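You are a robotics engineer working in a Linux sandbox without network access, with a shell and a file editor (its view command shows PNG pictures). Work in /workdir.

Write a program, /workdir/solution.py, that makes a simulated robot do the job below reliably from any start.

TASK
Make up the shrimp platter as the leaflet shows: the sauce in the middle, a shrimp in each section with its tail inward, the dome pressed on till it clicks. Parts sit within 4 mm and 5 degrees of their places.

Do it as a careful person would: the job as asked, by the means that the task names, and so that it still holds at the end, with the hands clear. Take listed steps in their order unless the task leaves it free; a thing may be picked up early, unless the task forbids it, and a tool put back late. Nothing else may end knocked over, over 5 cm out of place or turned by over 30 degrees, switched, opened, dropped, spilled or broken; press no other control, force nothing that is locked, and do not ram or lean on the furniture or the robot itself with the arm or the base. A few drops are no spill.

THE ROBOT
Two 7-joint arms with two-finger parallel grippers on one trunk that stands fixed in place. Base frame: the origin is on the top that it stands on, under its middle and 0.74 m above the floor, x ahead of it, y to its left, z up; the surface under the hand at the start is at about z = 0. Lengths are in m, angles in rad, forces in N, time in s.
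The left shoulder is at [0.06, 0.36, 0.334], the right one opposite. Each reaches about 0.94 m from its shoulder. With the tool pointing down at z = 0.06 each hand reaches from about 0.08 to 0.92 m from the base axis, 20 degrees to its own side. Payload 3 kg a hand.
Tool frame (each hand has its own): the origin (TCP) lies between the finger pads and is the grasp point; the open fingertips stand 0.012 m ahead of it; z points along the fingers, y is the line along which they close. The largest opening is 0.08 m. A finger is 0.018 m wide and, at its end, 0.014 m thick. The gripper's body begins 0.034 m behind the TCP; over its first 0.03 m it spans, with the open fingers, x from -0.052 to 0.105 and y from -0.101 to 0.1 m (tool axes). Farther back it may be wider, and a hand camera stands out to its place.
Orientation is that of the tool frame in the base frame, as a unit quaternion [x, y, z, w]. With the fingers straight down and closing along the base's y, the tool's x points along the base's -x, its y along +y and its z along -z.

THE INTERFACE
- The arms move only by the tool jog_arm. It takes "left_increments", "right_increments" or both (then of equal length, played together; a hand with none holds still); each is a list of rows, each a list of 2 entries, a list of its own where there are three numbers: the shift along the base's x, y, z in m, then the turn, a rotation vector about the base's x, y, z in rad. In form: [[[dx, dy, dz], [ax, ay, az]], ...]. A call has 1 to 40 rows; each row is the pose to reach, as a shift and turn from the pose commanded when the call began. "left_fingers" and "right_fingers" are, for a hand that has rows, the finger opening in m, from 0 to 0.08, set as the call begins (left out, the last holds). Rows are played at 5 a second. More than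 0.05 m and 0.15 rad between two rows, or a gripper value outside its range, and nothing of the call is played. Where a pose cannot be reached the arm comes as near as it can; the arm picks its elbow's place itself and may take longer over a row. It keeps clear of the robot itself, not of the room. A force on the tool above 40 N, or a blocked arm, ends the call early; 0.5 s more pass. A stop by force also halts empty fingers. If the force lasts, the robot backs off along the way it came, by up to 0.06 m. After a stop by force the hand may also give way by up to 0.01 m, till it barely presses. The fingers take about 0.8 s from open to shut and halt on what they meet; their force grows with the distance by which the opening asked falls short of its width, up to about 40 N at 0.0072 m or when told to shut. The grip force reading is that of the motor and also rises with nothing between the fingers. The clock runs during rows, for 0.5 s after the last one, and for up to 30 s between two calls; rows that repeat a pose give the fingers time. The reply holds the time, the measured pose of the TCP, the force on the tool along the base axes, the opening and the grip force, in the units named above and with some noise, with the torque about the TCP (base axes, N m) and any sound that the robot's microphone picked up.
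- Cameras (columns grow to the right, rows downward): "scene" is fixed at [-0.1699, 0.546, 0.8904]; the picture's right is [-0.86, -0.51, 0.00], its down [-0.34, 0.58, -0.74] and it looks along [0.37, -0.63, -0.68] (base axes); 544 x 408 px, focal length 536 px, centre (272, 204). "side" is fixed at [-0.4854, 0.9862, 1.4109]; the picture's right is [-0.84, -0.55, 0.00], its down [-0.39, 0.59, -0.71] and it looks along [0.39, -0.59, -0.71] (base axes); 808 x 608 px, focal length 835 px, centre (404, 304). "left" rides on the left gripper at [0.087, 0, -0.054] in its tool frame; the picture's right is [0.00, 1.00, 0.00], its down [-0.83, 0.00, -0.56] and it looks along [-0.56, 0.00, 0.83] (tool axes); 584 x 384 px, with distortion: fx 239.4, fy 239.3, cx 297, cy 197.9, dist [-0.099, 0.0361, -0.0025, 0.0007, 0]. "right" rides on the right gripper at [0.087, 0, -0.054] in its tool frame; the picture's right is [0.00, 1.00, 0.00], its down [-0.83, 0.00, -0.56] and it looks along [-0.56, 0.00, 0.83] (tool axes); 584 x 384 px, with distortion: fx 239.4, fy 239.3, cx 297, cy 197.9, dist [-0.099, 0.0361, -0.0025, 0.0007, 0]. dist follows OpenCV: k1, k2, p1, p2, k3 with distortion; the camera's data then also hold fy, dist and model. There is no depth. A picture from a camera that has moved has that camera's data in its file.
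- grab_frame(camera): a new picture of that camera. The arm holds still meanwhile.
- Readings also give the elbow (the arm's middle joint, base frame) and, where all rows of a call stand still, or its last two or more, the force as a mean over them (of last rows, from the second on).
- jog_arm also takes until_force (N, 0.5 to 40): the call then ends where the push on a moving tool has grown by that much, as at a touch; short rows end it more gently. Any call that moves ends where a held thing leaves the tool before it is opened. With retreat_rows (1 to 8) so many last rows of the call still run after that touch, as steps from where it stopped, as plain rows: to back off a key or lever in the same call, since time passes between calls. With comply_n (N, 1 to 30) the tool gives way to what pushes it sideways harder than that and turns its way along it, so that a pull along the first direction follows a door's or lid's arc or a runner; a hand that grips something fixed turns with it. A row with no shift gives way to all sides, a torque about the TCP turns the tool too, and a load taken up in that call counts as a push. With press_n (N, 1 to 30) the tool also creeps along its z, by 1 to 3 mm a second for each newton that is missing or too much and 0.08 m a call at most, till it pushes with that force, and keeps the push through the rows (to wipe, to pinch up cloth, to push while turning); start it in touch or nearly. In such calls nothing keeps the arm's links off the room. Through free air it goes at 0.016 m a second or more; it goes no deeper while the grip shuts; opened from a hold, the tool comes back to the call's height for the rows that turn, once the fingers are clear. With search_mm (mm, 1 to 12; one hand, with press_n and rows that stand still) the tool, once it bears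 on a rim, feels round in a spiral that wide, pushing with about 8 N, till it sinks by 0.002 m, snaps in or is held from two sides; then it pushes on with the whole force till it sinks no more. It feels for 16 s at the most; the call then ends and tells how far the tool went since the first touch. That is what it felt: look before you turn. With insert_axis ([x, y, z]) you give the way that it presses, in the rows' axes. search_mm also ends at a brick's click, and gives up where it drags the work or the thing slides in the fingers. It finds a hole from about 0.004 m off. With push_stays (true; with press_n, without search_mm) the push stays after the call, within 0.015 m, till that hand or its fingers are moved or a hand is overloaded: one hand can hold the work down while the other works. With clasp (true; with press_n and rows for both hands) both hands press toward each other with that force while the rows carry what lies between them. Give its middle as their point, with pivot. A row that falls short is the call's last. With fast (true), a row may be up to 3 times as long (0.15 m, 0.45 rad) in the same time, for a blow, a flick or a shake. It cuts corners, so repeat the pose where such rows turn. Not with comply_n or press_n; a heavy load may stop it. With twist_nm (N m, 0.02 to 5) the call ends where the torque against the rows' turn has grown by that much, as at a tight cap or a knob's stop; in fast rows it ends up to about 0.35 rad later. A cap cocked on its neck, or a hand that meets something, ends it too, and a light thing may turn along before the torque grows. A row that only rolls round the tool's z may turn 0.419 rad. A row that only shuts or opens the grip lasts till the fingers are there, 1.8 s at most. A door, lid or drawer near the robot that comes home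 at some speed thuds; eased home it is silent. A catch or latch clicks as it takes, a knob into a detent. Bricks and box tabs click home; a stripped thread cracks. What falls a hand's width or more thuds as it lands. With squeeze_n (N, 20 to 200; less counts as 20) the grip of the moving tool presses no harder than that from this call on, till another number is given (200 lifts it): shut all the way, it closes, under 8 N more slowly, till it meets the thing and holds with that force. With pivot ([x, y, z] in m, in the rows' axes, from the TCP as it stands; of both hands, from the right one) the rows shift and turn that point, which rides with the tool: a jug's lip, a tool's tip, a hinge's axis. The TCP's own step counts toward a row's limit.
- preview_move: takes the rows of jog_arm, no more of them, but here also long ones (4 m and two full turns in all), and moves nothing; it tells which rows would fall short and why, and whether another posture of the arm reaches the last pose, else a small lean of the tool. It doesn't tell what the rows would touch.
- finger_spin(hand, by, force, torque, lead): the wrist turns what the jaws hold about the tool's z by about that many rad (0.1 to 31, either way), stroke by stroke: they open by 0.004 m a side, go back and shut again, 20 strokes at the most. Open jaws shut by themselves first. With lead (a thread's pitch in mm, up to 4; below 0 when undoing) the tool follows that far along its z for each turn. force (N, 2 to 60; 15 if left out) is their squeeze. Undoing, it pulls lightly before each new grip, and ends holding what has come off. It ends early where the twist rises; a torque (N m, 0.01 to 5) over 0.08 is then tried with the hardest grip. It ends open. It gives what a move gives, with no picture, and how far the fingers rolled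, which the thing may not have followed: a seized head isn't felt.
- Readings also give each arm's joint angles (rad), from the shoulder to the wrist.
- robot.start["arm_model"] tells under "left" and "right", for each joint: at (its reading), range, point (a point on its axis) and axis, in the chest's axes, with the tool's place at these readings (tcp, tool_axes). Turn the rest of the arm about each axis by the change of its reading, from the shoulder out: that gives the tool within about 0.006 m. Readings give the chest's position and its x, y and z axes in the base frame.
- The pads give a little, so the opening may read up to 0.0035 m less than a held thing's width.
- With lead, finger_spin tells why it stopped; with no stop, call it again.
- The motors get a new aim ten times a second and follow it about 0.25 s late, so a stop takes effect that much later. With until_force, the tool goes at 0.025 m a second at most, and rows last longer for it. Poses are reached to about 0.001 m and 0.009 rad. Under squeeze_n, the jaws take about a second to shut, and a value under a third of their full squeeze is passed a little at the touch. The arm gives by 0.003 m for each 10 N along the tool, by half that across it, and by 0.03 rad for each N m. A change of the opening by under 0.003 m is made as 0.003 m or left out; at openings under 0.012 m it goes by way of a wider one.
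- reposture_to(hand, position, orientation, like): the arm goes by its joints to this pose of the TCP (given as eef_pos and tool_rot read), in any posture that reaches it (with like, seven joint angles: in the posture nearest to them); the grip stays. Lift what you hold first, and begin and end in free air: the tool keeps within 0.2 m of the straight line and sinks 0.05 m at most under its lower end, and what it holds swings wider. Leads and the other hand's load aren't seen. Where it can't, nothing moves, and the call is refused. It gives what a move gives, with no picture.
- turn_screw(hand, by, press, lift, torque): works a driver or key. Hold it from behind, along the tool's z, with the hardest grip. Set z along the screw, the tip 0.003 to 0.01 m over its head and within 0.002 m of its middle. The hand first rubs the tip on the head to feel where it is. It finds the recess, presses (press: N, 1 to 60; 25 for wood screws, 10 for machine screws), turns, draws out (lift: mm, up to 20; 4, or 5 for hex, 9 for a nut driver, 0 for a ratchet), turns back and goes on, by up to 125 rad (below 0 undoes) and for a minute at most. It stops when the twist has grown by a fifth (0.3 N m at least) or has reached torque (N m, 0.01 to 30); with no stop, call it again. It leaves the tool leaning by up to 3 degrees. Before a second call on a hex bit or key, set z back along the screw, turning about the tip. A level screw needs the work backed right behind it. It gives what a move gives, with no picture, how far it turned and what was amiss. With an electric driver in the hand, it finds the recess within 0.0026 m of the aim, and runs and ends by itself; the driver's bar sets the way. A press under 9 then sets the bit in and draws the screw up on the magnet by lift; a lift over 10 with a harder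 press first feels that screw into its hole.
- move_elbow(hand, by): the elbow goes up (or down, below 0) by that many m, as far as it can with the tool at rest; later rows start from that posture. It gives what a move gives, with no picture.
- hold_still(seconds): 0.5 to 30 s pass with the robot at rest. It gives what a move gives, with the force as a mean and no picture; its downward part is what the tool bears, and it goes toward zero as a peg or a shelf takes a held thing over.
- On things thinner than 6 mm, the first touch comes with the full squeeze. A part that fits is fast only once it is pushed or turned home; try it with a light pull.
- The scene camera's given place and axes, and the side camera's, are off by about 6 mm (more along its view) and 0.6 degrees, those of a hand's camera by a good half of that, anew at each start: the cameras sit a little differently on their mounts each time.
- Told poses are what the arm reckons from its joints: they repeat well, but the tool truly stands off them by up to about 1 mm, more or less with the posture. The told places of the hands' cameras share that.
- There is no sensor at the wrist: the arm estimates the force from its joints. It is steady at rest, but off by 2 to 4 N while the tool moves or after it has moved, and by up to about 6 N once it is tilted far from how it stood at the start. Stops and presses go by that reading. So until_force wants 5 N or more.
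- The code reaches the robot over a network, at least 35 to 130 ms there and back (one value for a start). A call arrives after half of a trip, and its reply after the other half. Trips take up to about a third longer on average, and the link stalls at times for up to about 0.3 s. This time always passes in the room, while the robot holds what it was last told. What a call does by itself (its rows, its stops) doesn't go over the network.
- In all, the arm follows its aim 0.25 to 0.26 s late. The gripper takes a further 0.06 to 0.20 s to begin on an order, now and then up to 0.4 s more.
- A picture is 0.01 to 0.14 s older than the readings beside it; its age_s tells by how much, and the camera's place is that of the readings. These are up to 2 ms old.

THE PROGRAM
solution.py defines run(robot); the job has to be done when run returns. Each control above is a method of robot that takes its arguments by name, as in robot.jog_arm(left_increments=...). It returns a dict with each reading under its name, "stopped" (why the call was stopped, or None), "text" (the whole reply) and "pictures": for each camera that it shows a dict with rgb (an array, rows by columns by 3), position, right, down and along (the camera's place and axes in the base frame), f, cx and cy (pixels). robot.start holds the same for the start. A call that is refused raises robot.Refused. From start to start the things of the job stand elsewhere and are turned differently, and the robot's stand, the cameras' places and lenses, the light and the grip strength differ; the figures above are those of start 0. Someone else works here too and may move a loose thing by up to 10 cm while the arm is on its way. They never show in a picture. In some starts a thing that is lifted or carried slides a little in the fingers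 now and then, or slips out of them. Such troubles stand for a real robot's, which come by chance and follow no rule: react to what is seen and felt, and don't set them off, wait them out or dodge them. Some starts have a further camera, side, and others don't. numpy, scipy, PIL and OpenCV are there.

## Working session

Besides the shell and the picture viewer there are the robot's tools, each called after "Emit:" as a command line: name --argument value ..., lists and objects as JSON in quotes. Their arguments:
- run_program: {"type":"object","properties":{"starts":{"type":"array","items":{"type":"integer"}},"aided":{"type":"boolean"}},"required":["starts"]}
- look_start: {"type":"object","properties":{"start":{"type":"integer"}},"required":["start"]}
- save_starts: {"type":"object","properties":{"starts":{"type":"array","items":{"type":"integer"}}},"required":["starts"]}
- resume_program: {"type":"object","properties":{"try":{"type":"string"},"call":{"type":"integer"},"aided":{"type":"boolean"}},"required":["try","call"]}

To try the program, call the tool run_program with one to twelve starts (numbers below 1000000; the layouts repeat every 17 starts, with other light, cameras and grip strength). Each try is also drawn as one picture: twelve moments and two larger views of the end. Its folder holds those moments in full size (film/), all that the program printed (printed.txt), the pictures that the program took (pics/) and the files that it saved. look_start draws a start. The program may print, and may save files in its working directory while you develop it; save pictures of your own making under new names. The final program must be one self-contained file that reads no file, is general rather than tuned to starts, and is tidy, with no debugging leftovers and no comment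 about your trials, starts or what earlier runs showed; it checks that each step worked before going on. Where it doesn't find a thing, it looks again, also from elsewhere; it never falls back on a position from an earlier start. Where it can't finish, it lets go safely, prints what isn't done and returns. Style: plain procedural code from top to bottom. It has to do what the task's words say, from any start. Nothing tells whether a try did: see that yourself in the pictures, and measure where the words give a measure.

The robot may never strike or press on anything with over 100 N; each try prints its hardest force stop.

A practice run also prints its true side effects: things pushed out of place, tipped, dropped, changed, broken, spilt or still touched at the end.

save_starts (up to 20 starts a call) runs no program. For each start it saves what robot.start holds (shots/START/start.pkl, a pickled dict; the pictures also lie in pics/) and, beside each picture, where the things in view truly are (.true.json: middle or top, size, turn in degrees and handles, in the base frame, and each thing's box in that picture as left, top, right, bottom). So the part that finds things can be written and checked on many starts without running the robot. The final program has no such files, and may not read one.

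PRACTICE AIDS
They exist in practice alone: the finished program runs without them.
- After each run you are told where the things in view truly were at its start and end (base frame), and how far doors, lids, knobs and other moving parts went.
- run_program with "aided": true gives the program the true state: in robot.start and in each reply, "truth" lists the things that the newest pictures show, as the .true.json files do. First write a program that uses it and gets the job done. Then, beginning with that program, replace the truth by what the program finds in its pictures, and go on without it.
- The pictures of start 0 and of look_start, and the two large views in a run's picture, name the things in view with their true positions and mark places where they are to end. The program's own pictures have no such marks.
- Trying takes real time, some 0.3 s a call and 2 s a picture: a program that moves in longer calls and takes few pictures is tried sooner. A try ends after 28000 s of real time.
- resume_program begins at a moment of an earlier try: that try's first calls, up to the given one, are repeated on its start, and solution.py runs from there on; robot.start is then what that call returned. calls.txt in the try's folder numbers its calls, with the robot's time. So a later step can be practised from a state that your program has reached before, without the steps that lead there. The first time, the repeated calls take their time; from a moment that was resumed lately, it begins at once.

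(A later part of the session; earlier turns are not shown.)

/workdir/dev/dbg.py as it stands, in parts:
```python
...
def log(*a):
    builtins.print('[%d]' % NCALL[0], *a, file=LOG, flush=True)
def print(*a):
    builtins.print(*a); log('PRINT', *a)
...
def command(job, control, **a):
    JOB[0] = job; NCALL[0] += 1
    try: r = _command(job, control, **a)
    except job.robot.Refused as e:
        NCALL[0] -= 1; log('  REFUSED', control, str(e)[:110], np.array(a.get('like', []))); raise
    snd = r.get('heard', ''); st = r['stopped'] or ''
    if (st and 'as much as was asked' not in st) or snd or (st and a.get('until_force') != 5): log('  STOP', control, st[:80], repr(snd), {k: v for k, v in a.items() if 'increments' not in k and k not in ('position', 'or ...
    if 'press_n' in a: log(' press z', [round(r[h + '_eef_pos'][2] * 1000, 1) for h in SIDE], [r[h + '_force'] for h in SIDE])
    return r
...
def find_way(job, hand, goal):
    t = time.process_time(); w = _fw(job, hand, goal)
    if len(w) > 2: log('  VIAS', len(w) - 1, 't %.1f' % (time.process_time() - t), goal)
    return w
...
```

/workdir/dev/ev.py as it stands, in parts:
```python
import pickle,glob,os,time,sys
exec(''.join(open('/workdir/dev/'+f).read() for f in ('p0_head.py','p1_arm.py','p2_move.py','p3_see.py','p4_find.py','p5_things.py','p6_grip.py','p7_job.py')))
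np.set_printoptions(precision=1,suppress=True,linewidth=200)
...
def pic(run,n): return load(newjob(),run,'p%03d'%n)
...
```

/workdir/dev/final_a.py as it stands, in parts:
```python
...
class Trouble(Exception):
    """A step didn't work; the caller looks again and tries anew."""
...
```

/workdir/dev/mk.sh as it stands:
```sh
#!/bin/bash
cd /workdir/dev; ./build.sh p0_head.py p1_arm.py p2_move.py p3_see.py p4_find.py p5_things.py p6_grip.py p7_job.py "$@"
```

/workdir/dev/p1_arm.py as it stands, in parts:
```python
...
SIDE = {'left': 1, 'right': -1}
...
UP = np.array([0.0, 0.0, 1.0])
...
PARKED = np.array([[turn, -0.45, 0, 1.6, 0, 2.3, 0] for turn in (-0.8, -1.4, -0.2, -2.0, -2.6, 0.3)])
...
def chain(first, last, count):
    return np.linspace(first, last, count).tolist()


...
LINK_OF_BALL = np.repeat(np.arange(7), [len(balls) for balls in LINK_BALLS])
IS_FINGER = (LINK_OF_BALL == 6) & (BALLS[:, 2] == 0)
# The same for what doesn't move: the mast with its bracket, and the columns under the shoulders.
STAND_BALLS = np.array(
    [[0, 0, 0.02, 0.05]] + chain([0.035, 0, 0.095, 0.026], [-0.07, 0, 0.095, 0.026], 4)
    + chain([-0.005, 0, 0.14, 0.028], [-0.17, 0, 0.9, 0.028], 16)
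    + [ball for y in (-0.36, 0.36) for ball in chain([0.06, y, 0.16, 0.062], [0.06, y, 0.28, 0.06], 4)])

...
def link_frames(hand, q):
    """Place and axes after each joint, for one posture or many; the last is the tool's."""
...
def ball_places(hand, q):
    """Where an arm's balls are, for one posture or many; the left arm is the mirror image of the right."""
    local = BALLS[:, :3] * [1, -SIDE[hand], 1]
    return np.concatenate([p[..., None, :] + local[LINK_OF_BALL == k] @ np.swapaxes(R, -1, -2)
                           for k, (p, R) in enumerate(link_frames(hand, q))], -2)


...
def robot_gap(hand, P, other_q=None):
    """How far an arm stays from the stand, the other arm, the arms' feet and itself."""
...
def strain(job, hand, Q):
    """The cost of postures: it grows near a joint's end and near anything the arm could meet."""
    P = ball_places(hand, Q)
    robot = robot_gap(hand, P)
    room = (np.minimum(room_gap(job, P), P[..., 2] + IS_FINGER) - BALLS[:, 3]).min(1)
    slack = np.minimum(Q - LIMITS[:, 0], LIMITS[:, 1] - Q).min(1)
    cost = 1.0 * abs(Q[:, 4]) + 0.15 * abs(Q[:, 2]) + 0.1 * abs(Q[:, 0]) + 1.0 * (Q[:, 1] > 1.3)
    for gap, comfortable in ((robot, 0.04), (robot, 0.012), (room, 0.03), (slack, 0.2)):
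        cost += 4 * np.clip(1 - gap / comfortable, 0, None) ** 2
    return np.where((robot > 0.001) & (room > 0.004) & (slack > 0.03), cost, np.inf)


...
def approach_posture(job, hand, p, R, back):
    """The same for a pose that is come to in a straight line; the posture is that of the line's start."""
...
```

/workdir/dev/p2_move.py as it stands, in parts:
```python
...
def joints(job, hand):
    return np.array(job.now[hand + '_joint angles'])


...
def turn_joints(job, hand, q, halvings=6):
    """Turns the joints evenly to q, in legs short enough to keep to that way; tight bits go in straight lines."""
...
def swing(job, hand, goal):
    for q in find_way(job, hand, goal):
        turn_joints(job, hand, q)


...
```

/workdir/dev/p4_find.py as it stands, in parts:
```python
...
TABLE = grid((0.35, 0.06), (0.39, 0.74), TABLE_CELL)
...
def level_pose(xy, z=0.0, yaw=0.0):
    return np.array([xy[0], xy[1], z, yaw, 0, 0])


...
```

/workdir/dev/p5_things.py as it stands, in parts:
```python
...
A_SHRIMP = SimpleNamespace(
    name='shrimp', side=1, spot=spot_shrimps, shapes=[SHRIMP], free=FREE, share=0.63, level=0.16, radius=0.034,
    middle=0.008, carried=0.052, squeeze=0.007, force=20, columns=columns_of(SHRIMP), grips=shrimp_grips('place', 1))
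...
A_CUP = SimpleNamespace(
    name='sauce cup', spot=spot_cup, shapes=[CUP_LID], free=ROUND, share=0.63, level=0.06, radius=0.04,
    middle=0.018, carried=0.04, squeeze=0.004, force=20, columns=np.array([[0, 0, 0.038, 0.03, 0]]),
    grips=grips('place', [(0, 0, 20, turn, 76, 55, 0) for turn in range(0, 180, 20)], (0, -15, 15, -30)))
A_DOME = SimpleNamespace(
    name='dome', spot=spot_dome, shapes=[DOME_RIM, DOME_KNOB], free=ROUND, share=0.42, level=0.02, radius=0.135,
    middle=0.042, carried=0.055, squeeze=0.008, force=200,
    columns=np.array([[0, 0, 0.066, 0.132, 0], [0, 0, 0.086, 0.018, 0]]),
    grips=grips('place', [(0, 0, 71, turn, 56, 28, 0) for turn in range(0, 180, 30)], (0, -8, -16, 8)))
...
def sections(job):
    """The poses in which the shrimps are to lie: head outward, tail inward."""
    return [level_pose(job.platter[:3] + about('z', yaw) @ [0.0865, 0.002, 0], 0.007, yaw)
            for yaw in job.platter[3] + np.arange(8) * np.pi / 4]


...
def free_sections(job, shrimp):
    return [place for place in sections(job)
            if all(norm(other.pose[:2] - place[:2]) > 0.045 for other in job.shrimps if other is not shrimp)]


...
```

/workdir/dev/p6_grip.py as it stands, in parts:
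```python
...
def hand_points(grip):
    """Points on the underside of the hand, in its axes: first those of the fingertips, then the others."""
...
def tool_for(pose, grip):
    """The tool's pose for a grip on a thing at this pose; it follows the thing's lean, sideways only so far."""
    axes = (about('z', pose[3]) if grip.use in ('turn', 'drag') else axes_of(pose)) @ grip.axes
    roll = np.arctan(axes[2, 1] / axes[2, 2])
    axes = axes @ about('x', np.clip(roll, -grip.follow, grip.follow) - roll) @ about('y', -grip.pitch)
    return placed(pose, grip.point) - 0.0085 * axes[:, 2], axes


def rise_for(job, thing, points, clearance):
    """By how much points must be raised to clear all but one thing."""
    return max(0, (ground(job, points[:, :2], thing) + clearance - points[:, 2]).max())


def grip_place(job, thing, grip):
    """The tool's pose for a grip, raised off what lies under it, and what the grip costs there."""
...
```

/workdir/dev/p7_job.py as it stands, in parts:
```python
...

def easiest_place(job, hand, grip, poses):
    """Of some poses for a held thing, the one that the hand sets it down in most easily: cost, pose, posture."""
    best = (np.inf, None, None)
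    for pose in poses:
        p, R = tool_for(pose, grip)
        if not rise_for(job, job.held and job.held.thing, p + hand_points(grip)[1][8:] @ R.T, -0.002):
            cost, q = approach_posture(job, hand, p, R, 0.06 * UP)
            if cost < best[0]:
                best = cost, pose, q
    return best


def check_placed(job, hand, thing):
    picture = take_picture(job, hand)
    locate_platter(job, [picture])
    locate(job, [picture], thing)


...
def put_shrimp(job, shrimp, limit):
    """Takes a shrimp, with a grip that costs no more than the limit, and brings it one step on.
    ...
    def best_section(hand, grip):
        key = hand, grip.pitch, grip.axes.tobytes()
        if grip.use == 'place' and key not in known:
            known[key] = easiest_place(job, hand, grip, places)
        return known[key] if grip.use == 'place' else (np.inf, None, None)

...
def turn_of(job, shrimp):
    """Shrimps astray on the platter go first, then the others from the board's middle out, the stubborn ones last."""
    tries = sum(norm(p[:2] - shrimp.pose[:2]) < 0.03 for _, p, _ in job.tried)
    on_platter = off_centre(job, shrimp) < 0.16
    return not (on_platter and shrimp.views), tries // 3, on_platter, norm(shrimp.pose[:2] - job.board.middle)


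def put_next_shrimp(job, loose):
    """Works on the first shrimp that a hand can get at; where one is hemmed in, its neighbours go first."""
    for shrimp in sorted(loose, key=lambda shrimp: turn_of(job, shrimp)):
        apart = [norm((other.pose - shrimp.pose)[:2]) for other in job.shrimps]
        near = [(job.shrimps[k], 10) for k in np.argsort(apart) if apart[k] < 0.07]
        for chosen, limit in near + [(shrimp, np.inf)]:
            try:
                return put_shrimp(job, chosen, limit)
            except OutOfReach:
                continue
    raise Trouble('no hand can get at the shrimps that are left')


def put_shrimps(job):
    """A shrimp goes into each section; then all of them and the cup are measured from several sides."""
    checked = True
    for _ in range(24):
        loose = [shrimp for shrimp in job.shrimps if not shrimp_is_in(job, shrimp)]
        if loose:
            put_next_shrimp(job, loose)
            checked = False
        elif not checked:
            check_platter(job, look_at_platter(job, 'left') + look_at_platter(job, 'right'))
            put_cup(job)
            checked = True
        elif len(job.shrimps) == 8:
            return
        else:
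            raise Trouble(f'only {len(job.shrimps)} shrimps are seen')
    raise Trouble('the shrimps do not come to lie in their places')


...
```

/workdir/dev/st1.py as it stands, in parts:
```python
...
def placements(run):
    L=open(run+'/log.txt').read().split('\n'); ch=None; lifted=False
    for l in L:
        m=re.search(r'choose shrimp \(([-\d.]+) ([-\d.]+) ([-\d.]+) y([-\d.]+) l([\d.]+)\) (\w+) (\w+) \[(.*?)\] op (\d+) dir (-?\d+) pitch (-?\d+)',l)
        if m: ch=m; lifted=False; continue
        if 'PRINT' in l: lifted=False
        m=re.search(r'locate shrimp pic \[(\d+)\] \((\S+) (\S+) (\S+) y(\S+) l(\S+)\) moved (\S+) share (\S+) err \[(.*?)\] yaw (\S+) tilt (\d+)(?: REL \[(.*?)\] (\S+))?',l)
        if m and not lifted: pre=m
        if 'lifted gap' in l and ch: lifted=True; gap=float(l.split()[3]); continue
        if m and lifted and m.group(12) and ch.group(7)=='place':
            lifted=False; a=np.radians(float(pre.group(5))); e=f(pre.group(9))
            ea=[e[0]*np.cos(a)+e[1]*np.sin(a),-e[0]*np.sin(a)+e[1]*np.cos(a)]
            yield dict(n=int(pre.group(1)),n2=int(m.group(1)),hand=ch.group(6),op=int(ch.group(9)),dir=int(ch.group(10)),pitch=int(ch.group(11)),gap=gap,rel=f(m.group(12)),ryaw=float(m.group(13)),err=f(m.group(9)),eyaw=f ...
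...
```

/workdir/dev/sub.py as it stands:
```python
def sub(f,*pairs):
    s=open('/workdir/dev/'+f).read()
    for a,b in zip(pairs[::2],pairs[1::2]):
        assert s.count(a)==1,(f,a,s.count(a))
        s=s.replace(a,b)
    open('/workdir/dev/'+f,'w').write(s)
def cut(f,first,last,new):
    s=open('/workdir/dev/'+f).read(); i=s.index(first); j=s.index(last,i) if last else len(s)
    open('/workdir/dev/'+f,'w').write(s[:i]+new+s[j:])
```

View /workdir/dev/m1.png

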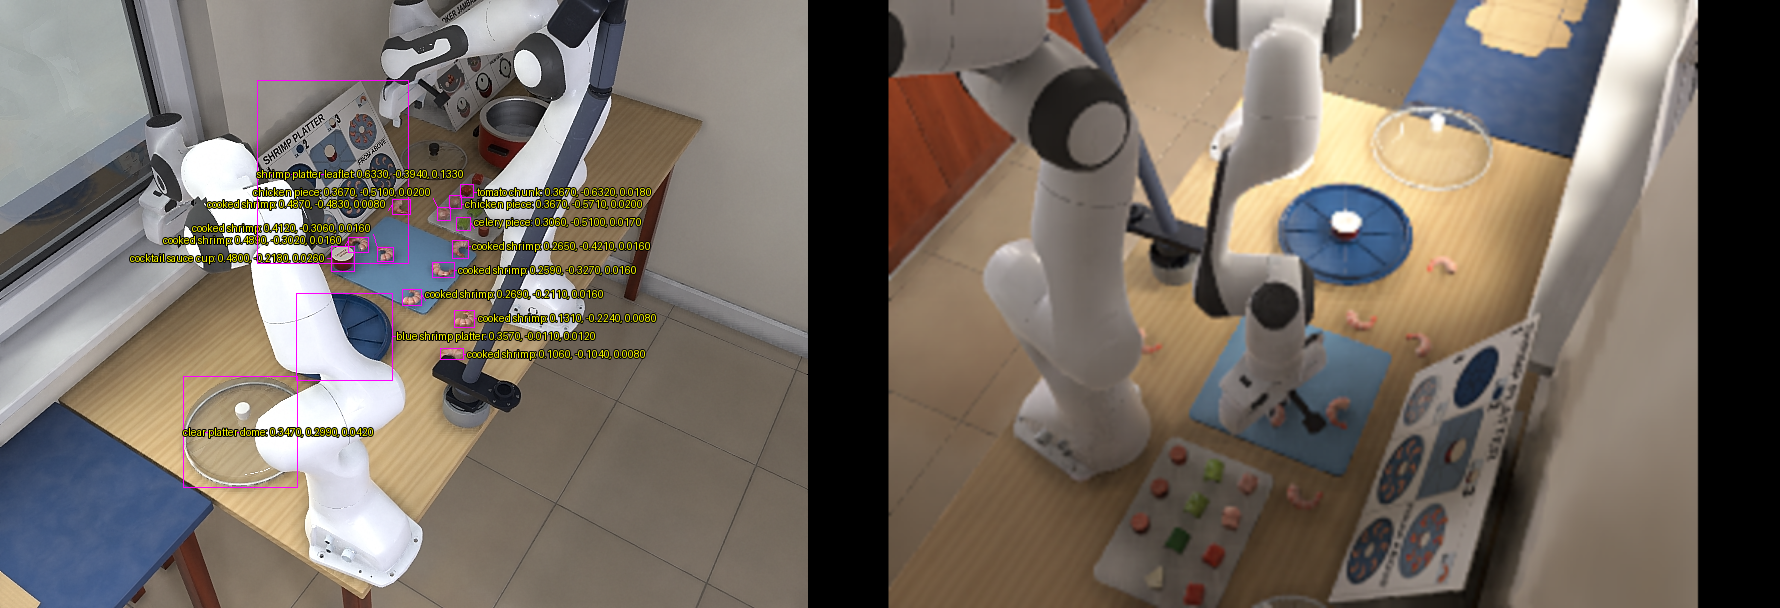

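```bash
cd /workdir/dev; cat > fix7.py <<'EOF'
from sub import *
sub('p1_arm.py', "the mast with its bracket, and", "the mast with its bracket and its head, and",
    "    + chain([-0.005, 0, 0.14, 0.028], [-0.17, 0, 0.9, 0.028], 16)\n",
    "    + chain([-0.005, 0, 0.14, 0.028], [-0.126, 0, 0.697, 0.028], 12)\n    + chain([-0.135, 0, 0.74, 0.05], [-0.17, 0, 1.2, 0.18], 9)\n")
sub('p2_move.py', """    for q in find_way(job, hand, goal):
        turn_joints(job, hand, q)
""", '''    """Follows a free way to a posture; the way is sought anew if the arm picks another posture on it than asked."""
    way = find_way(job, hand, goal)
    for _ in range(30):
        start = joints(job, hand)
        legs = np.ceil(abs(way[0] - start)[:6].max() / 1.25)
        q = start + (way[0] - start) / legs if legs > 1 else way.pop(0)
        turn_joints(job, hand, q)
        if not way:
            return
        if abs(q - joints(job, hand)).max() > 0.2:
            way = find_way(job, hand, goal)
    raise Trouble('the arm does not come to its posture')
''')
sub('p5_things.py', '''    return [place for place in sections(job)
            if all(''', '''    """The far ones come first, so that no shrimp has to be carried over another."""
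    return [place for place in sorted(sections(job), key=lambda place: -norm(place[:2] - job.board.middle))
            if all(''')
cut('p7_job.py', "def easiest_place", "def check_placed", '''def easiest_place(job, hand, grip, poses, later=0.0):
    """Of some poses for a held thing, the one that the hand sets it down in most easily: cost, pose, posture.

    Each pose costs this much more than the one before it, which tips the choice only.
    """
    options = [(np.inf, np.inf, None, None)]
    for rank, pose in enumerate(poses):
        p, R = tool_for(pose, grip)
        if not rise_for(job, job.held and job.held.thing, p + hand_points(grip)[1][8:] @ R.T, -0.002):
            cost, q = approach_posture(job, hand, p, R, 0.06 * UP)
            options.append((cost + later * rank, cost, pose, q))
    return min(options, key=lambda option: option[0])[1:]


''')
sub('p7_job.py', "easiest_place(job, hand, grip, places)", "easiest_place(job, hand, grip, places, later=0.4)")
sub('dbg.py', "    snd = r.get('heard', '')", "    if 'like' in a and abs(joints(job, a['hand']) - a['like']).max() > 0.1: log('  DEVIATES', np.array(a['like']), joints(job, a['hand']))\n    snd = r.get('heard', '')")
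EOF
python fix7.py; cat > t8.py <<'EOF'
from ev import *
p=pic('054_start513',46); job=p.job; job.random=np.random.default_rng(1); job.dome=SimpleNamespace(pose=np.array([0.354,0.514,0,0,0,0]))
job.now['right_joint angles']=PARKED[3]
for a,b in (([0.6,-0.1,0,2.1,0.1,1.5,0.3],[-0.2,-1.2,1.8,2.2,1.4,1.1,-0.7]),([-0.2,-1.2,1.8,2.2,1.4,1.1,-0.7],[1,0.4,0,2.3,0,0.4,-1.6]),(PARKED[0],[-0.3,-1.1,1.9,2.2,1.3,1.1,-0.1])):
    job.now['left_joint angles']=a
    F=link_frames('left',np.array(b)); print('goal elbow',F[2][0]*100,'wrist',F[3][0]*100,'tcp',F[6][0]*100)
    for k in range(5):
        t=time.time()
        try: w=find_way(job,'left',np.array(b)); print(len(w),'%.1f s'%(time.time()-t), ' '.join(str((link_frames('left',q)[6][0]*100).round()) for q in w))
        except Trouble: print('none %.1f'%(time.time()-t))
for q in PARKED: print(robot_gap('left',ball_places('left',q[None]))*1000,end=' ')
EOF
python t8.py
```

```text
goal elbow [-21.9  22.1  43.1] wrist [-3.3 -9.8 29.7] tcp [  3.6 -17.5   9.8]
4 1.1 s [33. 15. 66.] [-51.  20.  68.] [-29. -11.  30.] [  4. -17.  10.]
3 1.2 s [ 3. 36. 97.] [-36.  44.  66.] [  4. -17.  10.]
4 1.1 s [-6. 20. 89.] [-47.  10.  83.] [-36. -14.  33.] [  4. -17.  10.]
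3 1.0 s [-18.  17.  88.] [-34. -11.  27.] [  4. -17.  10.]
3 1.0 s [-18.  41. 102.] [-52.   5.  54.] [  4. -17.  10.]
goal elbow [16.8 19.3 59.3] wrist [29.7 -0.8 28.1] tcp [34.9 -9.   7.8]
5 0.8 s [-31. -15.  25.] [-36. -10.  44.] [-23.  18.  64.] [31. 21. 89.] [35. -9.  8.]
6 0.9 s [-53.  13.  48.] [-29.  -9.  36.] [-35.  -3.  71.] [-66.  31.  55.] [ 4. 26. 94.] [35. -9.  8.]
3 0.9 s [-78.  55.  60.] [ -7.  22. 105.] [35. -9.  8.]
5 0.8 s [-26. -15.  16.] [-21. -25.  43.] [-26.  23.  89.] [32.  5. 74.] [35. -9.  8.]
5 0.9 s [-45.   8.  15.] [-33.  20.  59.] [ 7. -3. 82.] [ 30.   6. 104.] [35. -9.  8.]
goal elbow [-19.8  19.9  45.4] wrist [ -1.2 -10.   27.8] tcp [  4.7 -15.    6.7]
5 1.7 s [-13.  20.  76.] [-51. -12.  48.] [-40.  14.  46.] [-22. -17.  28.] [  5. -15.   7.]
3 1.5 s [-10.  36.  96.] [-54.  29.  55.] [  5. -15.   7.]
6 1.4 s [-22.  35.  92.] [-33.  -4.  67.] [-22. -46.  46.] [-27. -21.  39.] [-29.  -8.  22.] [  5. -15.   7.]
2 1.3 s [-13.  47. 103.] [  5. -15.   7.]
5 1.3 s [-48.  14.  72.] [-29. -31.  56.] [-28. -30.  39.] [-24. -17.  29.] [  5. -15.   7.]
[81.8] [81.8] [81.8] [81.8] [81.8] [81.8] 
```

```bash
cd /workdir/dev; grep -h "choose shrimp (0.0[0-9]" ../runs/0[345]*/log.txt | sed 's/choose shrimp//; s/follow.*cost/cost/' | cut -c1-160; cat > t9.py <<'EOF'
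from ev import *
p=pic('054_start513',46); job=p.job; job.random=np.random.default_rng(1); job.dome=SimpleNamespace(kind=A_DOME,pose=np.array([0.354,0.514,0,0,0,0])); job.cup=SimpleNamespace(kind=A_CUP,pose=level_pose(job.platter,0.007))
job.clutter=np.zeros(TABLE.shape[:2],bool)
s=SimpleNamespace(kind=A_SHRIMP,pose=level_pose((0.034,-0.186),0,np.radians(168))); job.shrimps=[s]
out=[]
for g in s.kind.grips:
    P,R,c=grip_place(job,s,g)
    if c<np.inf:
        for h in SIDE:
            e,q=approach_posture(job,h,P,R,-0.07*R[:,2])
            if e<np.inf: out.append((c+e,h,g.use,g.point*1000,round(np.degrees(g.pitch)),c,e,q,link_frames(h,q)[2][0]*100))
out.sort(key=lambda o:o[0]); seen=0
for o in out:
    back=o[-1][0]<-10 and o[1]=='left'
    if back: seen+=1
    if seen>3 and back: continue
    print('%.1f'%o[0],*o[1:5],'%.1f %.1f'%o[5:7],*o[7:])
    if o[0]>17: break
EOF
python t9.py | head -24
```

```text
[358]  (0.0960 -0.1620 0.0050 y-50.0 l0.0) left place [-3.5  7.   7. ] op 30 dir -85 pitch 0 cost 0.0 rise 0.0 t 0.6 [ 0.9  0.4  0.6  2.3 -0.5  0.5 -2.1]
[320]  (0.0600 0.1720 0.0050 y30.0 l0.0) right place [-3.5  7.   7. ] op 27 dir -85 pitch -12 cost 2.5 rise 0.0 t 1.6 [ 0.5  0.7  1.   2.3 -1.4  0.7 -1.2]
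[336]  (0.0880 0.0980 0.0050 y0.0 l0.0) right place [-3.5  7.   7. ] op 30 dir 95 pitch -8 cost 0.7 rise 0.0 t 0.7 [ 0.4  0.5  1.   2.5 -0.6  0.5  1.7]
[602]  (0.0980 0.0880 0.0050 y-20.0 l0.0) right place [-3.5  7.   7. ] op 30 dir -85 pitch 16 cost 1.3 rise 0.0 t 0.8 [ 0.5  0.4  0.8  2.6  0.   0.3 -1.6]
[340]  (0.0820 -0.2020 0.0050 y-130.0 l0.0) left place [-3.5  7.   7. ] op 30 dir 95 pitch 8 cost 0.7 rise 0.0 t 0.7 [ 1.3  0.4  0.2  2.3  0.   0.4 -0.7]
[306]  (0.0800 0.1060 0.0050 y40.0 l0.0) right place [-3.5  7.   7. ] op 30 dir -85 pitch -8 cost 0.7 rise 0.0 t 0.8 [ 0.3  0.6  1.1  2.5 -1.2  0.7 -1.5]
[545]  (0.0980 -0.1640 0.0000 y-60.0 l0.0) left place [-3.5  7.   7. ] op 30 dir -85 pitch 0 cost 0.0 rise 0.0 t 0.7 [ 0.8  0.5  0.6  2.3 -0.5  0.5 -2.2]
[592]  (0.0960 0.0860 0.0000 y-10.0 l0.0) right place [-3.5  7.   6. ] op 30 dir 95 pitch -16 cost 2.8 rise 0.0 t 0.8 [ 0.5  0.4  0.8  2.5 -0.   0.4  1.4]
[346]  (0.0948 -0.1621 0.0000 y-52.2 l0.0) left place [-3.5  7.   7. ] op 30 dir -85 pitch 0 cost 0.0 rise 0.0 t 0.6 [ 0.8  0.5  0.6  2.3 -0.5  0.5 -2.1]
[530]  (0.0957 0.0864 0.0000 y-13.4 l0.0) right place [-3.5  7.   6. ] op 30 dir 95 pitch -16 cost 2.8 rise 0.0 t 0.7 [ 0.5  0.4  0.8  2.5 -0.   0.4  1.5]
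[263]  (0.0336 -0.1854 0.0000 y168.3 l0.0) left fetch [ 19. -10.   7.] op 32 dir -150 pitch 0 cost 5.3 rise 0.0 t 1.6 [-0.2 -1.1  1.9  2.2  1.3  1.1 -0.4]
[353]  (0.0347 -0.1844 0.0000 y-179.3 l0.0) left fetch [ 18. -14.   7.] op 31 dir 180 pitch 0 cost 5.3 rise 0.0 t 1.6 [-0.2 -1.2  1.8  2.2  1.4  1.2 -0.7]
[392]  (0.0644 -0.2225 0.0000 y-6.0 l0.0) left drag [-11.   -3.   18.5] op 0 dir -15 pitch 30 cost 8.5 rise 0.0 t 1.4 [ 1.2  0.5  0.1  2.3 -1.1 -0.3  0.5]
[407]  (0.0670 -0.2128 0.0000 y-8.1 l0.0) left drag [ -8.  -10.   18.5] op 0 dir 15 pitch 30 cost 8.5 rise 0.0 t 1.5 [ 0.8  0.6  0.7  2.3 -2.   0.3  1.7]
[420]  (0.0696 -0.1941 0.0000 y-7.9 l0.0) left fetch [ 18. -11.   7.] op 31 dir 15 pitch 12 cost 6.0 rise 0.0 t 1.4 [ 0.8  0.5  0.6  2.3 -0.9  0.4  0.8]
[324]  (0.0512 -0.1074 0.0000 y102.2 l0.0) right place [-3.5  7.   7. ] op 30 dir 95 pitch -8 cost 0.7 rise 0.0 t 0.7 [ 0.5 -0.8  1.6  3.   1.2  0.8 -1. ]
[415]  (0.0510 -0.1076 0.0000 y102.1 l0.0) right place [-3.5  7.   7. ] op 30 dir 95 pitch -8 cost 0.7 rise 0.0 t 1.0 [ 0.5 -0.8  1.6  3.   1.2  0.9 -1. ]
[467]  (0.0508 -0.1076 0.0000 y101.7 l0.0) left place [-3.5  7.   7. ] op 27 dir 95 pitch 0 cost 1.5 rise 0.0 t 1.3 [ 0.3  0.8  1.2  2.4 -1.1  0.7 -2.1]
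[506]  (0.0362 -0.2330 0.0000 y-13.2 l0.0) left drag [-10.   -6.5  18.5] op 0 dir 0 pitch 30 cost 8.5 rise 0.0 t 1.5 [ 0.8  0.8  1.   2.2  1.2 -0.5 -1.6]
[519]  (0.0396 -0.2183 0.0000 y-12.2 l0.0) left drag [-11.   -3.   18.5] op 0 dir -15 pitch 30 cost 8.5 rise 0.0 t 1.7 [ 1.   0.5  0.3  2.3 -1.2 -0.2  0.4]
[533]  (0.0396 -0.2109 0.0000 y-11.4 l0.0) left fetch [ 18. -11.   7.] op 31 dir 15 pitch 24 cost 7.4 rise 0.4 t 1.7 [ 1.6  0.5 -0.2  2.3 -1.2 -0.1  1.1]
[408]  (0.0861 0.0981 0.0000 y-2.3 l0.0) right place [-3.5  7.   7. ] op 30 dir 95 pitch -8 cost 0.7 rise 0.0 t 0.7 [ 0.4  0.5  0.9  2.5 -0.6  0.5  1.8]
[447]  (0.0594 0.1725 0.0000 y22.0 l0.0) right fetch [ 18. -11.   7.] op 31 dir -165 pitch 0 cost 5.0 rise 0.0 t 1.6 [ 0.6  0.6  0.9  2.2 -0.8  0.7 -0.1]
[264]  (0.0788 -0.2007 0.0000 y-129.8 l0.0) left place [-3.5  7.   7. ] op 30 dir 95 pitch 8 cost 0.7 rise 0.0 t 0.6 [ 1.3  0.4  0.2  2.3  0.   0.3 -0.7]
[273]  (0.0783 0.1070 0.0000 y37.6 l0.0) right place [-3.5  7.   7. ] op 30 dir 95 pitch -8 cost 0.7 rise 0.0 t 0.6 [ 0.5  0.5  0.9  2.4 -0.6  0.6  1.2]
[361]  (0.0337 -0.1851 0.0000 y170.2 l0.0) left fetch [ 18. -11.   7.] op 31 dir -165 pitch 0 cost 5.0 rise 0.0 t 1.7 [-0.2 -1.2  1.8  2.2  1.4  1.1 -0.6]
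[370]  (0.0349 -0.1862 0.0000 y168.1 l0.0) left fetch [ 18. -11.   7.] op 31 dir -165 pitch 0 cost 5.0 rise 0.0 t 1.7 [-0.2 -1.2  1.8  2.2  1.4  1.1 -0.7]
[475]  (0.0342 -0.1861 0.0000 y171.0 l0.0) left fetch [21. -9.  7.] op 33 dir -135 pitch 0 cost 5.8 rise 0.0 t 1.8 [-0.3 -1.1  1.9  2.2  1.3  1.1 -0.1]
[535]  (0.0348 -0.1870 0.0000 y171.9 l0.0) left fetch [ 19. -10.   7.] op 32 dir -150 pitch 0 cost 5.3 rise 0.0 t 1.9 [-0.2 -1.1  1.9  2.2  1.3  1.1 -0.3]
[392]  (0.0655 -0.2233 0.0000 y-7.1 l0.0) left drag [-11.   -3.   18.5] op 0 dir -15 pitch 30 cost 8.5 rise 0.0 t 1.5 [ 0.7  0.7  1.   2.2  1.4 -0.4 -2. ]
[405]  (0.0671 -0.2048 0.0000 y-7.7 l0.0) left fetch [ 18. -11.   7.] op 31 dir 15 pitch 24 cost 7.4 rise 0.4 t 1.5 [ 1.6  0.5 -0.3  2.3 -1.  -0.1  1.1]
[411]  (0.0659 -0.2149 0.0000 y-12.0 l0.0) left drag [ -8.  -10.   18.5] op 0 dir 15 pitch 30 cost 8.5 rise 0.0 t 1.5 [ 0.8  0.6  0.7  2.2 -2.   0.2  1.7]
[424]  (0.0705 -0.1958 0.0000 y-12.5 l0.0) left fetch [ 18. -11.   7.] op 31 dir 15 pitch 12 cost 6.0 rise 0.0 t 1.5 [ 0.9  0.5  0.6  2.3 -0.8  0.3  0.6]
8.0 left fetch [ 18. -11.   7.] 0 5.0 3.0 [-0.2 -1.2  1.8  2.2  1.4  1.1 -0.7] [-21.3  21.5  43.9]
8.0 left fetch [ 18. -11.   7.] 0 5.0 3.0 [-0.2 -1.2  1.8  2.2  1.4  1.1 -0.7] [-21.3  21.5  43.9]
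8.1 left fetch [ 19. -10.   7.] 0 5.3 2.8 [-0.2 -1.2  1.8  2.2  1.4  1.2 -0.4] [-21.7  21.6  43.1]
11.2 left fetch [14. -1.  7.] 0 7.0 4.2 [ 0.4  1.1  1.2  2.1 -1.3  1.   1.4] [28.9 16.6 46.4]
11.2 left fetch [14. -1.  7.] 0 7.0 4.2 [ 0.4  1.1  1.2  2.1 -1.3  1.   1.4] [28.9 16.6 46.4]
12.3 right fetch [ 18. -14.   7.] 12 6.3 6.0 [ 2.2  0.3 -0.6  2.7 -2.7 -0.5 -0.2] [  1.1 -20.4  61.7]
12.3 right fetch [ 18. -14.   7.] 12 6.3 6.0 [ 2.2  0.3 -0.6  2.7 -2.7 -0.5 -0.2] [  1.1 -20.4  61.7]
12.3 left fetch [ 18. -14.   7.] -24 7.7 4.5 [ 0.6  0.6  0.8  2.4 -1.8  0.2 -1.9] [21.  18.4 56.4]
12.3 left fetch [ 18. -14.   7.] -24 7.7 4.5 [ 0.6  0.6  0.8  2.4 -1.8  0.2 -1.9] [21.  18.4 56.4]
12.5 left fetch [-21.  -13.    3.5] 0 10.0 2.5 [ 0.4  0.9  1.2  2.2 -1.2  0.9  0.5] [28.1 18.  49.3]
12.5 left fetch [-21.  -13.    3.5] 0 10.0 2.5 [ 0.4  0.9  1.2  2.2 -1.2  0.9  0.5] [28.1 18.  49.3]
12.5 right fetch [ 18. -14.   7.] -24 7.7 4.8 [ 0.4 -0.4  1.5  2.9  0.8  0.8 -0.3] [ -7.8 -32.9  62.8]
12.5 right fetch [ 18. -14.   7.] -24 7.7 4.8 [ 0.4 -0.4  1.5  2.9  0.8  0.8 -0.3] [ -7.8 -32.9  62.8]
12.7 left fetch [ 18. -14.   7.] 12 6.3 6.4 [-2.7 -0.7 -2.1  2.3 -1.3  0.6  0.8] [24.9 18.9 53.8]
12.7 left fetch [ 18. -14.   7.] 12 6.3 6.4 [-2.7 -0.7 -2.1  2.3 -1.3  0.6  0.8] [24.9 18.9 53.8]
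13.1 left fetch [ 1. -7.  5.] 0 9.0 4.1 [ 0.5  1.   1.2  2.2 -1.2  0.9  0.3] [27.5 17.  49.1]
13.1 left fetch [ 1. -7.  5.] 0 9.0 4.1 [ 0.5  1.   1.2  2.2 -1.2  0.9  0.3] [27.5 17.  49.1]
13.2 right fetch [ 18. -11.   7.] 12 6.0 7.2 [ 2.4  0.3 -0.8  2.7 -2.6 -0.5 -0.5] [ -2.  -21.1  61.3]
13.2 right fetch [ 18. -11.   7.] 12 6.0 7.2 [ 2.4  0.3 -0.8  2.7 -2.6 -0.5 -0.5] [ -2.  -21.1  61.3]
13.3 right fetch [ 19. -10.   7.] 12 6.3 7.0 [ 2.7  0.4 -1.   2.7 -2.5 -0.5 -0.8] [ -6.  -22.4  60.6]
13.3 right fetch [ 19. -10.   7.] 12 6.3 7.0 [ 2.7  0.4 -1.   2.7 -2.5 -0.5 -0.8] [ -6.  -22.4  60.6]
13.3 right fetch [19. -4.  7.] -24 8.7 4.6 [ 0.8 -1.2  1.7  2.9  1.2  1.3 -1.2] [-20.2 -53.2  42.6]
13.3 right fetch [19. -4.  7.] -24 8.7 4.6 [ 0.8 -1.2  1.7  2.9  1.2  1.3 -1.2] [-20.2 -53.2  42.6]
13.7 left fetch [19. -4.  7.] 0 6.3 7.4 [ 0.5  0.9  1.2  2.2 -1.2  0.9  1.7] [26.7 16.4 49.2]
```

```bash
cd /workdir/dev; cat > fix8.py <<'EOF'
from sub import *
sub('p1_arm.py', '''it grows near a joint's end and near anything the arm could meet."""''', '''it grows near a joint's end, near anything the arm could meet, and behind the mast."""''',
 "+ 1.0 * (Q[:, 1] > 1.3)\n", "+ 1.0 * (Q[:, 1] > 1.3)\n    cost += 4 * (P[:, LINK_OF_BALL == 2, 0].mean(1) < -0.15)\n")
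cut('p7_job.py', "def put_next_shrimp", "def put_shrimps", '''def frees(job, other, shrimp):
    """Whether there would be a fair grip on a shrimp with another one gone."""
    rest = SimpleNamespace(**{**vars(job), 'shrimps': [kept for kept in job.shrimps if kept is not other]})
    return any(grip_place(rest, shrimp, grip)[2] < FAIR for grip in shrimp.kind.grips if grip.use != 'drag')


def put_next_shrimp(job, loose):
    """Works on the first shrimp that a hand can get at; where one is hemmed in, a neighbour goes first."""
    for shrimp in sorted(loose, key=lambda shrimp: turn_of(job, shrimp)):
        near = [other for other in job.shrimps if 0 < norm((other.pose - shrimp.pose)[:2]) < 0.07]
        in_the_way = [] if frees(job, None, shrimp) else [other for other in near if frees(job, other, shrimp)]
        for chosen, limit in [(other, FAIR) for other in in_the_way] + [(shrimp, np.inf)]:
            try:
                return put_shrimp(job, chosen, limit)
            except OutOfReach:
                continue
    raise Trouble('no hand can get at the shrimps that are left')


''')
sub('p7_job.py', "the job\n\ndef easiest", "the job\n\nFAIR = 10  # a grip that costs less than this is likely to hold\n\n\ndef easiest")
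EOF
python fix8.py; ./mk.sh; awk 'length>120' ../solution.py; python -c "import ast;ast.parse(open('/workdir/solution.py').read())"; cp ../solution.py final_b.py
```

```text
(no output)
```

Emit:
run_program --starts '[530,534]' --aided false

```text
start 530: the program ran to its end; ended at 611 s after 430 calls; force stops 0; side effects: none; picture: runs/055_start530/film.png
truly, at the start (base frame, m): blue shrimp platter middle [0.269, 0.2, 0.012], turned 88.0 degrees; cocktail sauce cup middle [0.203, -0.083, 0.026], turned 27.0 degrees; cooked shrimp middle [0.405, -0.343, 0.008], turned -166.0 degrees; cooked shrimp middle [0.371, 0.011, 0.008], turned -162.0 degrees; cooked shrimp middle [0.242, 0.005, 0.008], turned 152.0 degrees; cooked shrimp middle [0.469, 0.2, 0.008], turned 16.0 degrees; cooked shrimp middle [0.4, -0.185, 0.016], turned 107.0 degrees; cooked shrimp middle [0.034, -0.186, 0.008], turned 167.0 degrees; cooked shrimp middle [0.485, 0.009, 0.008], turned -43.0 degrees; cooked shrimp middle [0.3, -0.225, 0.016], turned -31.0 degrees; clear platter dome middle [0.354, 0.514, 0.042], turned 7.0 degrees; shrimp platter leaflet middle [0.592, -0.265, 0.133], turned -90.0 degrees; blue cutting board middle [0.308, -0.16, 0.004], turned -90.0 degrees; chicken piece middle [0.317, -0.36, 0.02], turned -97.0 degrees; chicken piece middle [0.317, -0.421, 0.02], turned -70.0 degrees; celery piece middle [0.256, -0.36, 0.017], turned -75.0 degrees
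truly, at the end (base frame, m): blue shrimp platter middle [0.269, 0.2, 0.012], turned 88.0 degrees; cocktail sauce cup middle [0.269, 0.201, 0.025], turned 27.0 degrees; cooked shrimp middle [0.269, 0.113, 0.015], turned -92.0 degrees; cooked shrimp middle [0.207, 0.14, 0.015], turned -137.0 degrees; cooked shrimp middle [0.33, 0.262, 0.015], turned 43.0 degrees; cooked shrimp middle [0.269, 0.287, 0.015], turned 87.0 degrees; cooked shrimp middle [0.329, 0.139, 0.015], turned -46.0 degrees; cooked shrimp middle [0.182, 0.2, 0.015], turned 180.0 degrees; cooked shrimp middle [0.207, 0.262, 0.015], turned 130.0 degrees; cooked shrimp middle [0.356, 0.201, 0.015], turned -2.0 degrees; clear platter dome middle [0.269, 0.2, 0.056], turned -28.0 degrees; blue cutting board middle [0.308, -0.16, 0.004], turned -90.0 degrees
truly, parts that move: third window sash turns from 0 (shut) to 80 (open) degrees: 0 at the start, 0 to 0 on the way, 0 at the end; small cooker dial turns from 0 (shut) to 180 (open) degrees: 0 at the start, 0 to 0 on the way, 0 at the end
The shrimp platter is made up and its dome has clicked home.

start 534: the program ran to its end; ended at 710 s after 485 calls; force stops 0; side effects: none; picture: runs/055_start534/film.png
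truly, at the start (base frame, m): blue shrimp platter middle [0.323, 0.133, 0.012], turned -91.0 degrees; cocktail sauce cup middle [0.44, -0.128, 0.026], turned 96.0 degrees; cooked shrimp middle [0.252, -0.144, 0.016], turned -146.0 degrees; cooked shrimp middle [0.052, -0.107, 0.008], turned 101.0 degrees; cooked shrimp middle [0.038, -0.233, 0.008], turned -14.0 degrees; cooked shrimp middle [0.297, -0.058, 0.016], turned -141.0 degrees; cooked shrimp middle [0.356, -0.167, 0.016], turned -108.0 degrees; cooked shrimp middle [0.345, -0.245, 0.016], turned -150.0 degrees; cooked shrimp middle [0.419, -0.329, 0.008], turned -37.0 degrees; cooked shrimp middle [0.453, -0.206, 0.014], turned -99.0 degrees; clear platter dome middle [0.413, 0.483, 0.042], turned -135.0 degrees; shrimp platter leaflet middle [0.59, -0.249, 0.133], turned -89.0 degrees; chicken piece middle [0.317, -0.36, 0.02], turned -97.0 degrees; chicken piece middle [0.317, -0.421, 0.02], turned -71.0 degrees; blue cutting board middle [0.308, -0.16, 0.004], turned -90.0 degrees; small glass lid middle [0.478, -0.575, 0.026], turned -90.0 degrees
truly, at the end (base frame, m): blue shrimp platter middle [0.323, 0.133, 0.012], turned -91.0 degrees; cocktail sauce cup middle [0.322, 0.132, 0.025], turned 50.0 degrees; cooked shrimp middle [0.41, 0.134, 0.015], turned -1.0 degrees; cooked shrimp middle [0.323, 0.047, 0.015], turned -90.0 degrees; cooked shrimp middle [0.235, 0.131, 0.015], turned -179.0 degrees; cooked shrimp middle [0.263, 0.072, 0.015], turned -136.0 degrees; cooked shrimp middle [0.384, 0.195, 0.015], turned 45.0 degrees; cooked shrimp middle [0.385, 0.073, 0.015], turned -45.0 degrees; cooked shrimp middle [0.26, 0.194, 0.015], turned 134.0 degrees; cooked shrimp middle [0.322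, 0.22, 0.015], turned 90.0 degrees; clear platter dome middle [0.323, 0.133, 0.056], turned -135.0 degrees; blue cutting board middle [0.308, -0.16, 0.004], turned -90.0 degrees
truly, parts that move: third window handle turns from 0 (shut) to 90 (open) degrees: 0 at the start, 0 to 0 on the way, 0 at the end; third window sash turns from 0 (shut) to 80 (open) degrees: 0 at the start, 0 to 0 on the way, 0 at the end; small cooker dial turns from 0 (shut) to 180 (open) degrees: 0 at the start, 0 to 0 on the way, 0 at the end
The shrimp platter is made up and its dome has clicked home.
```

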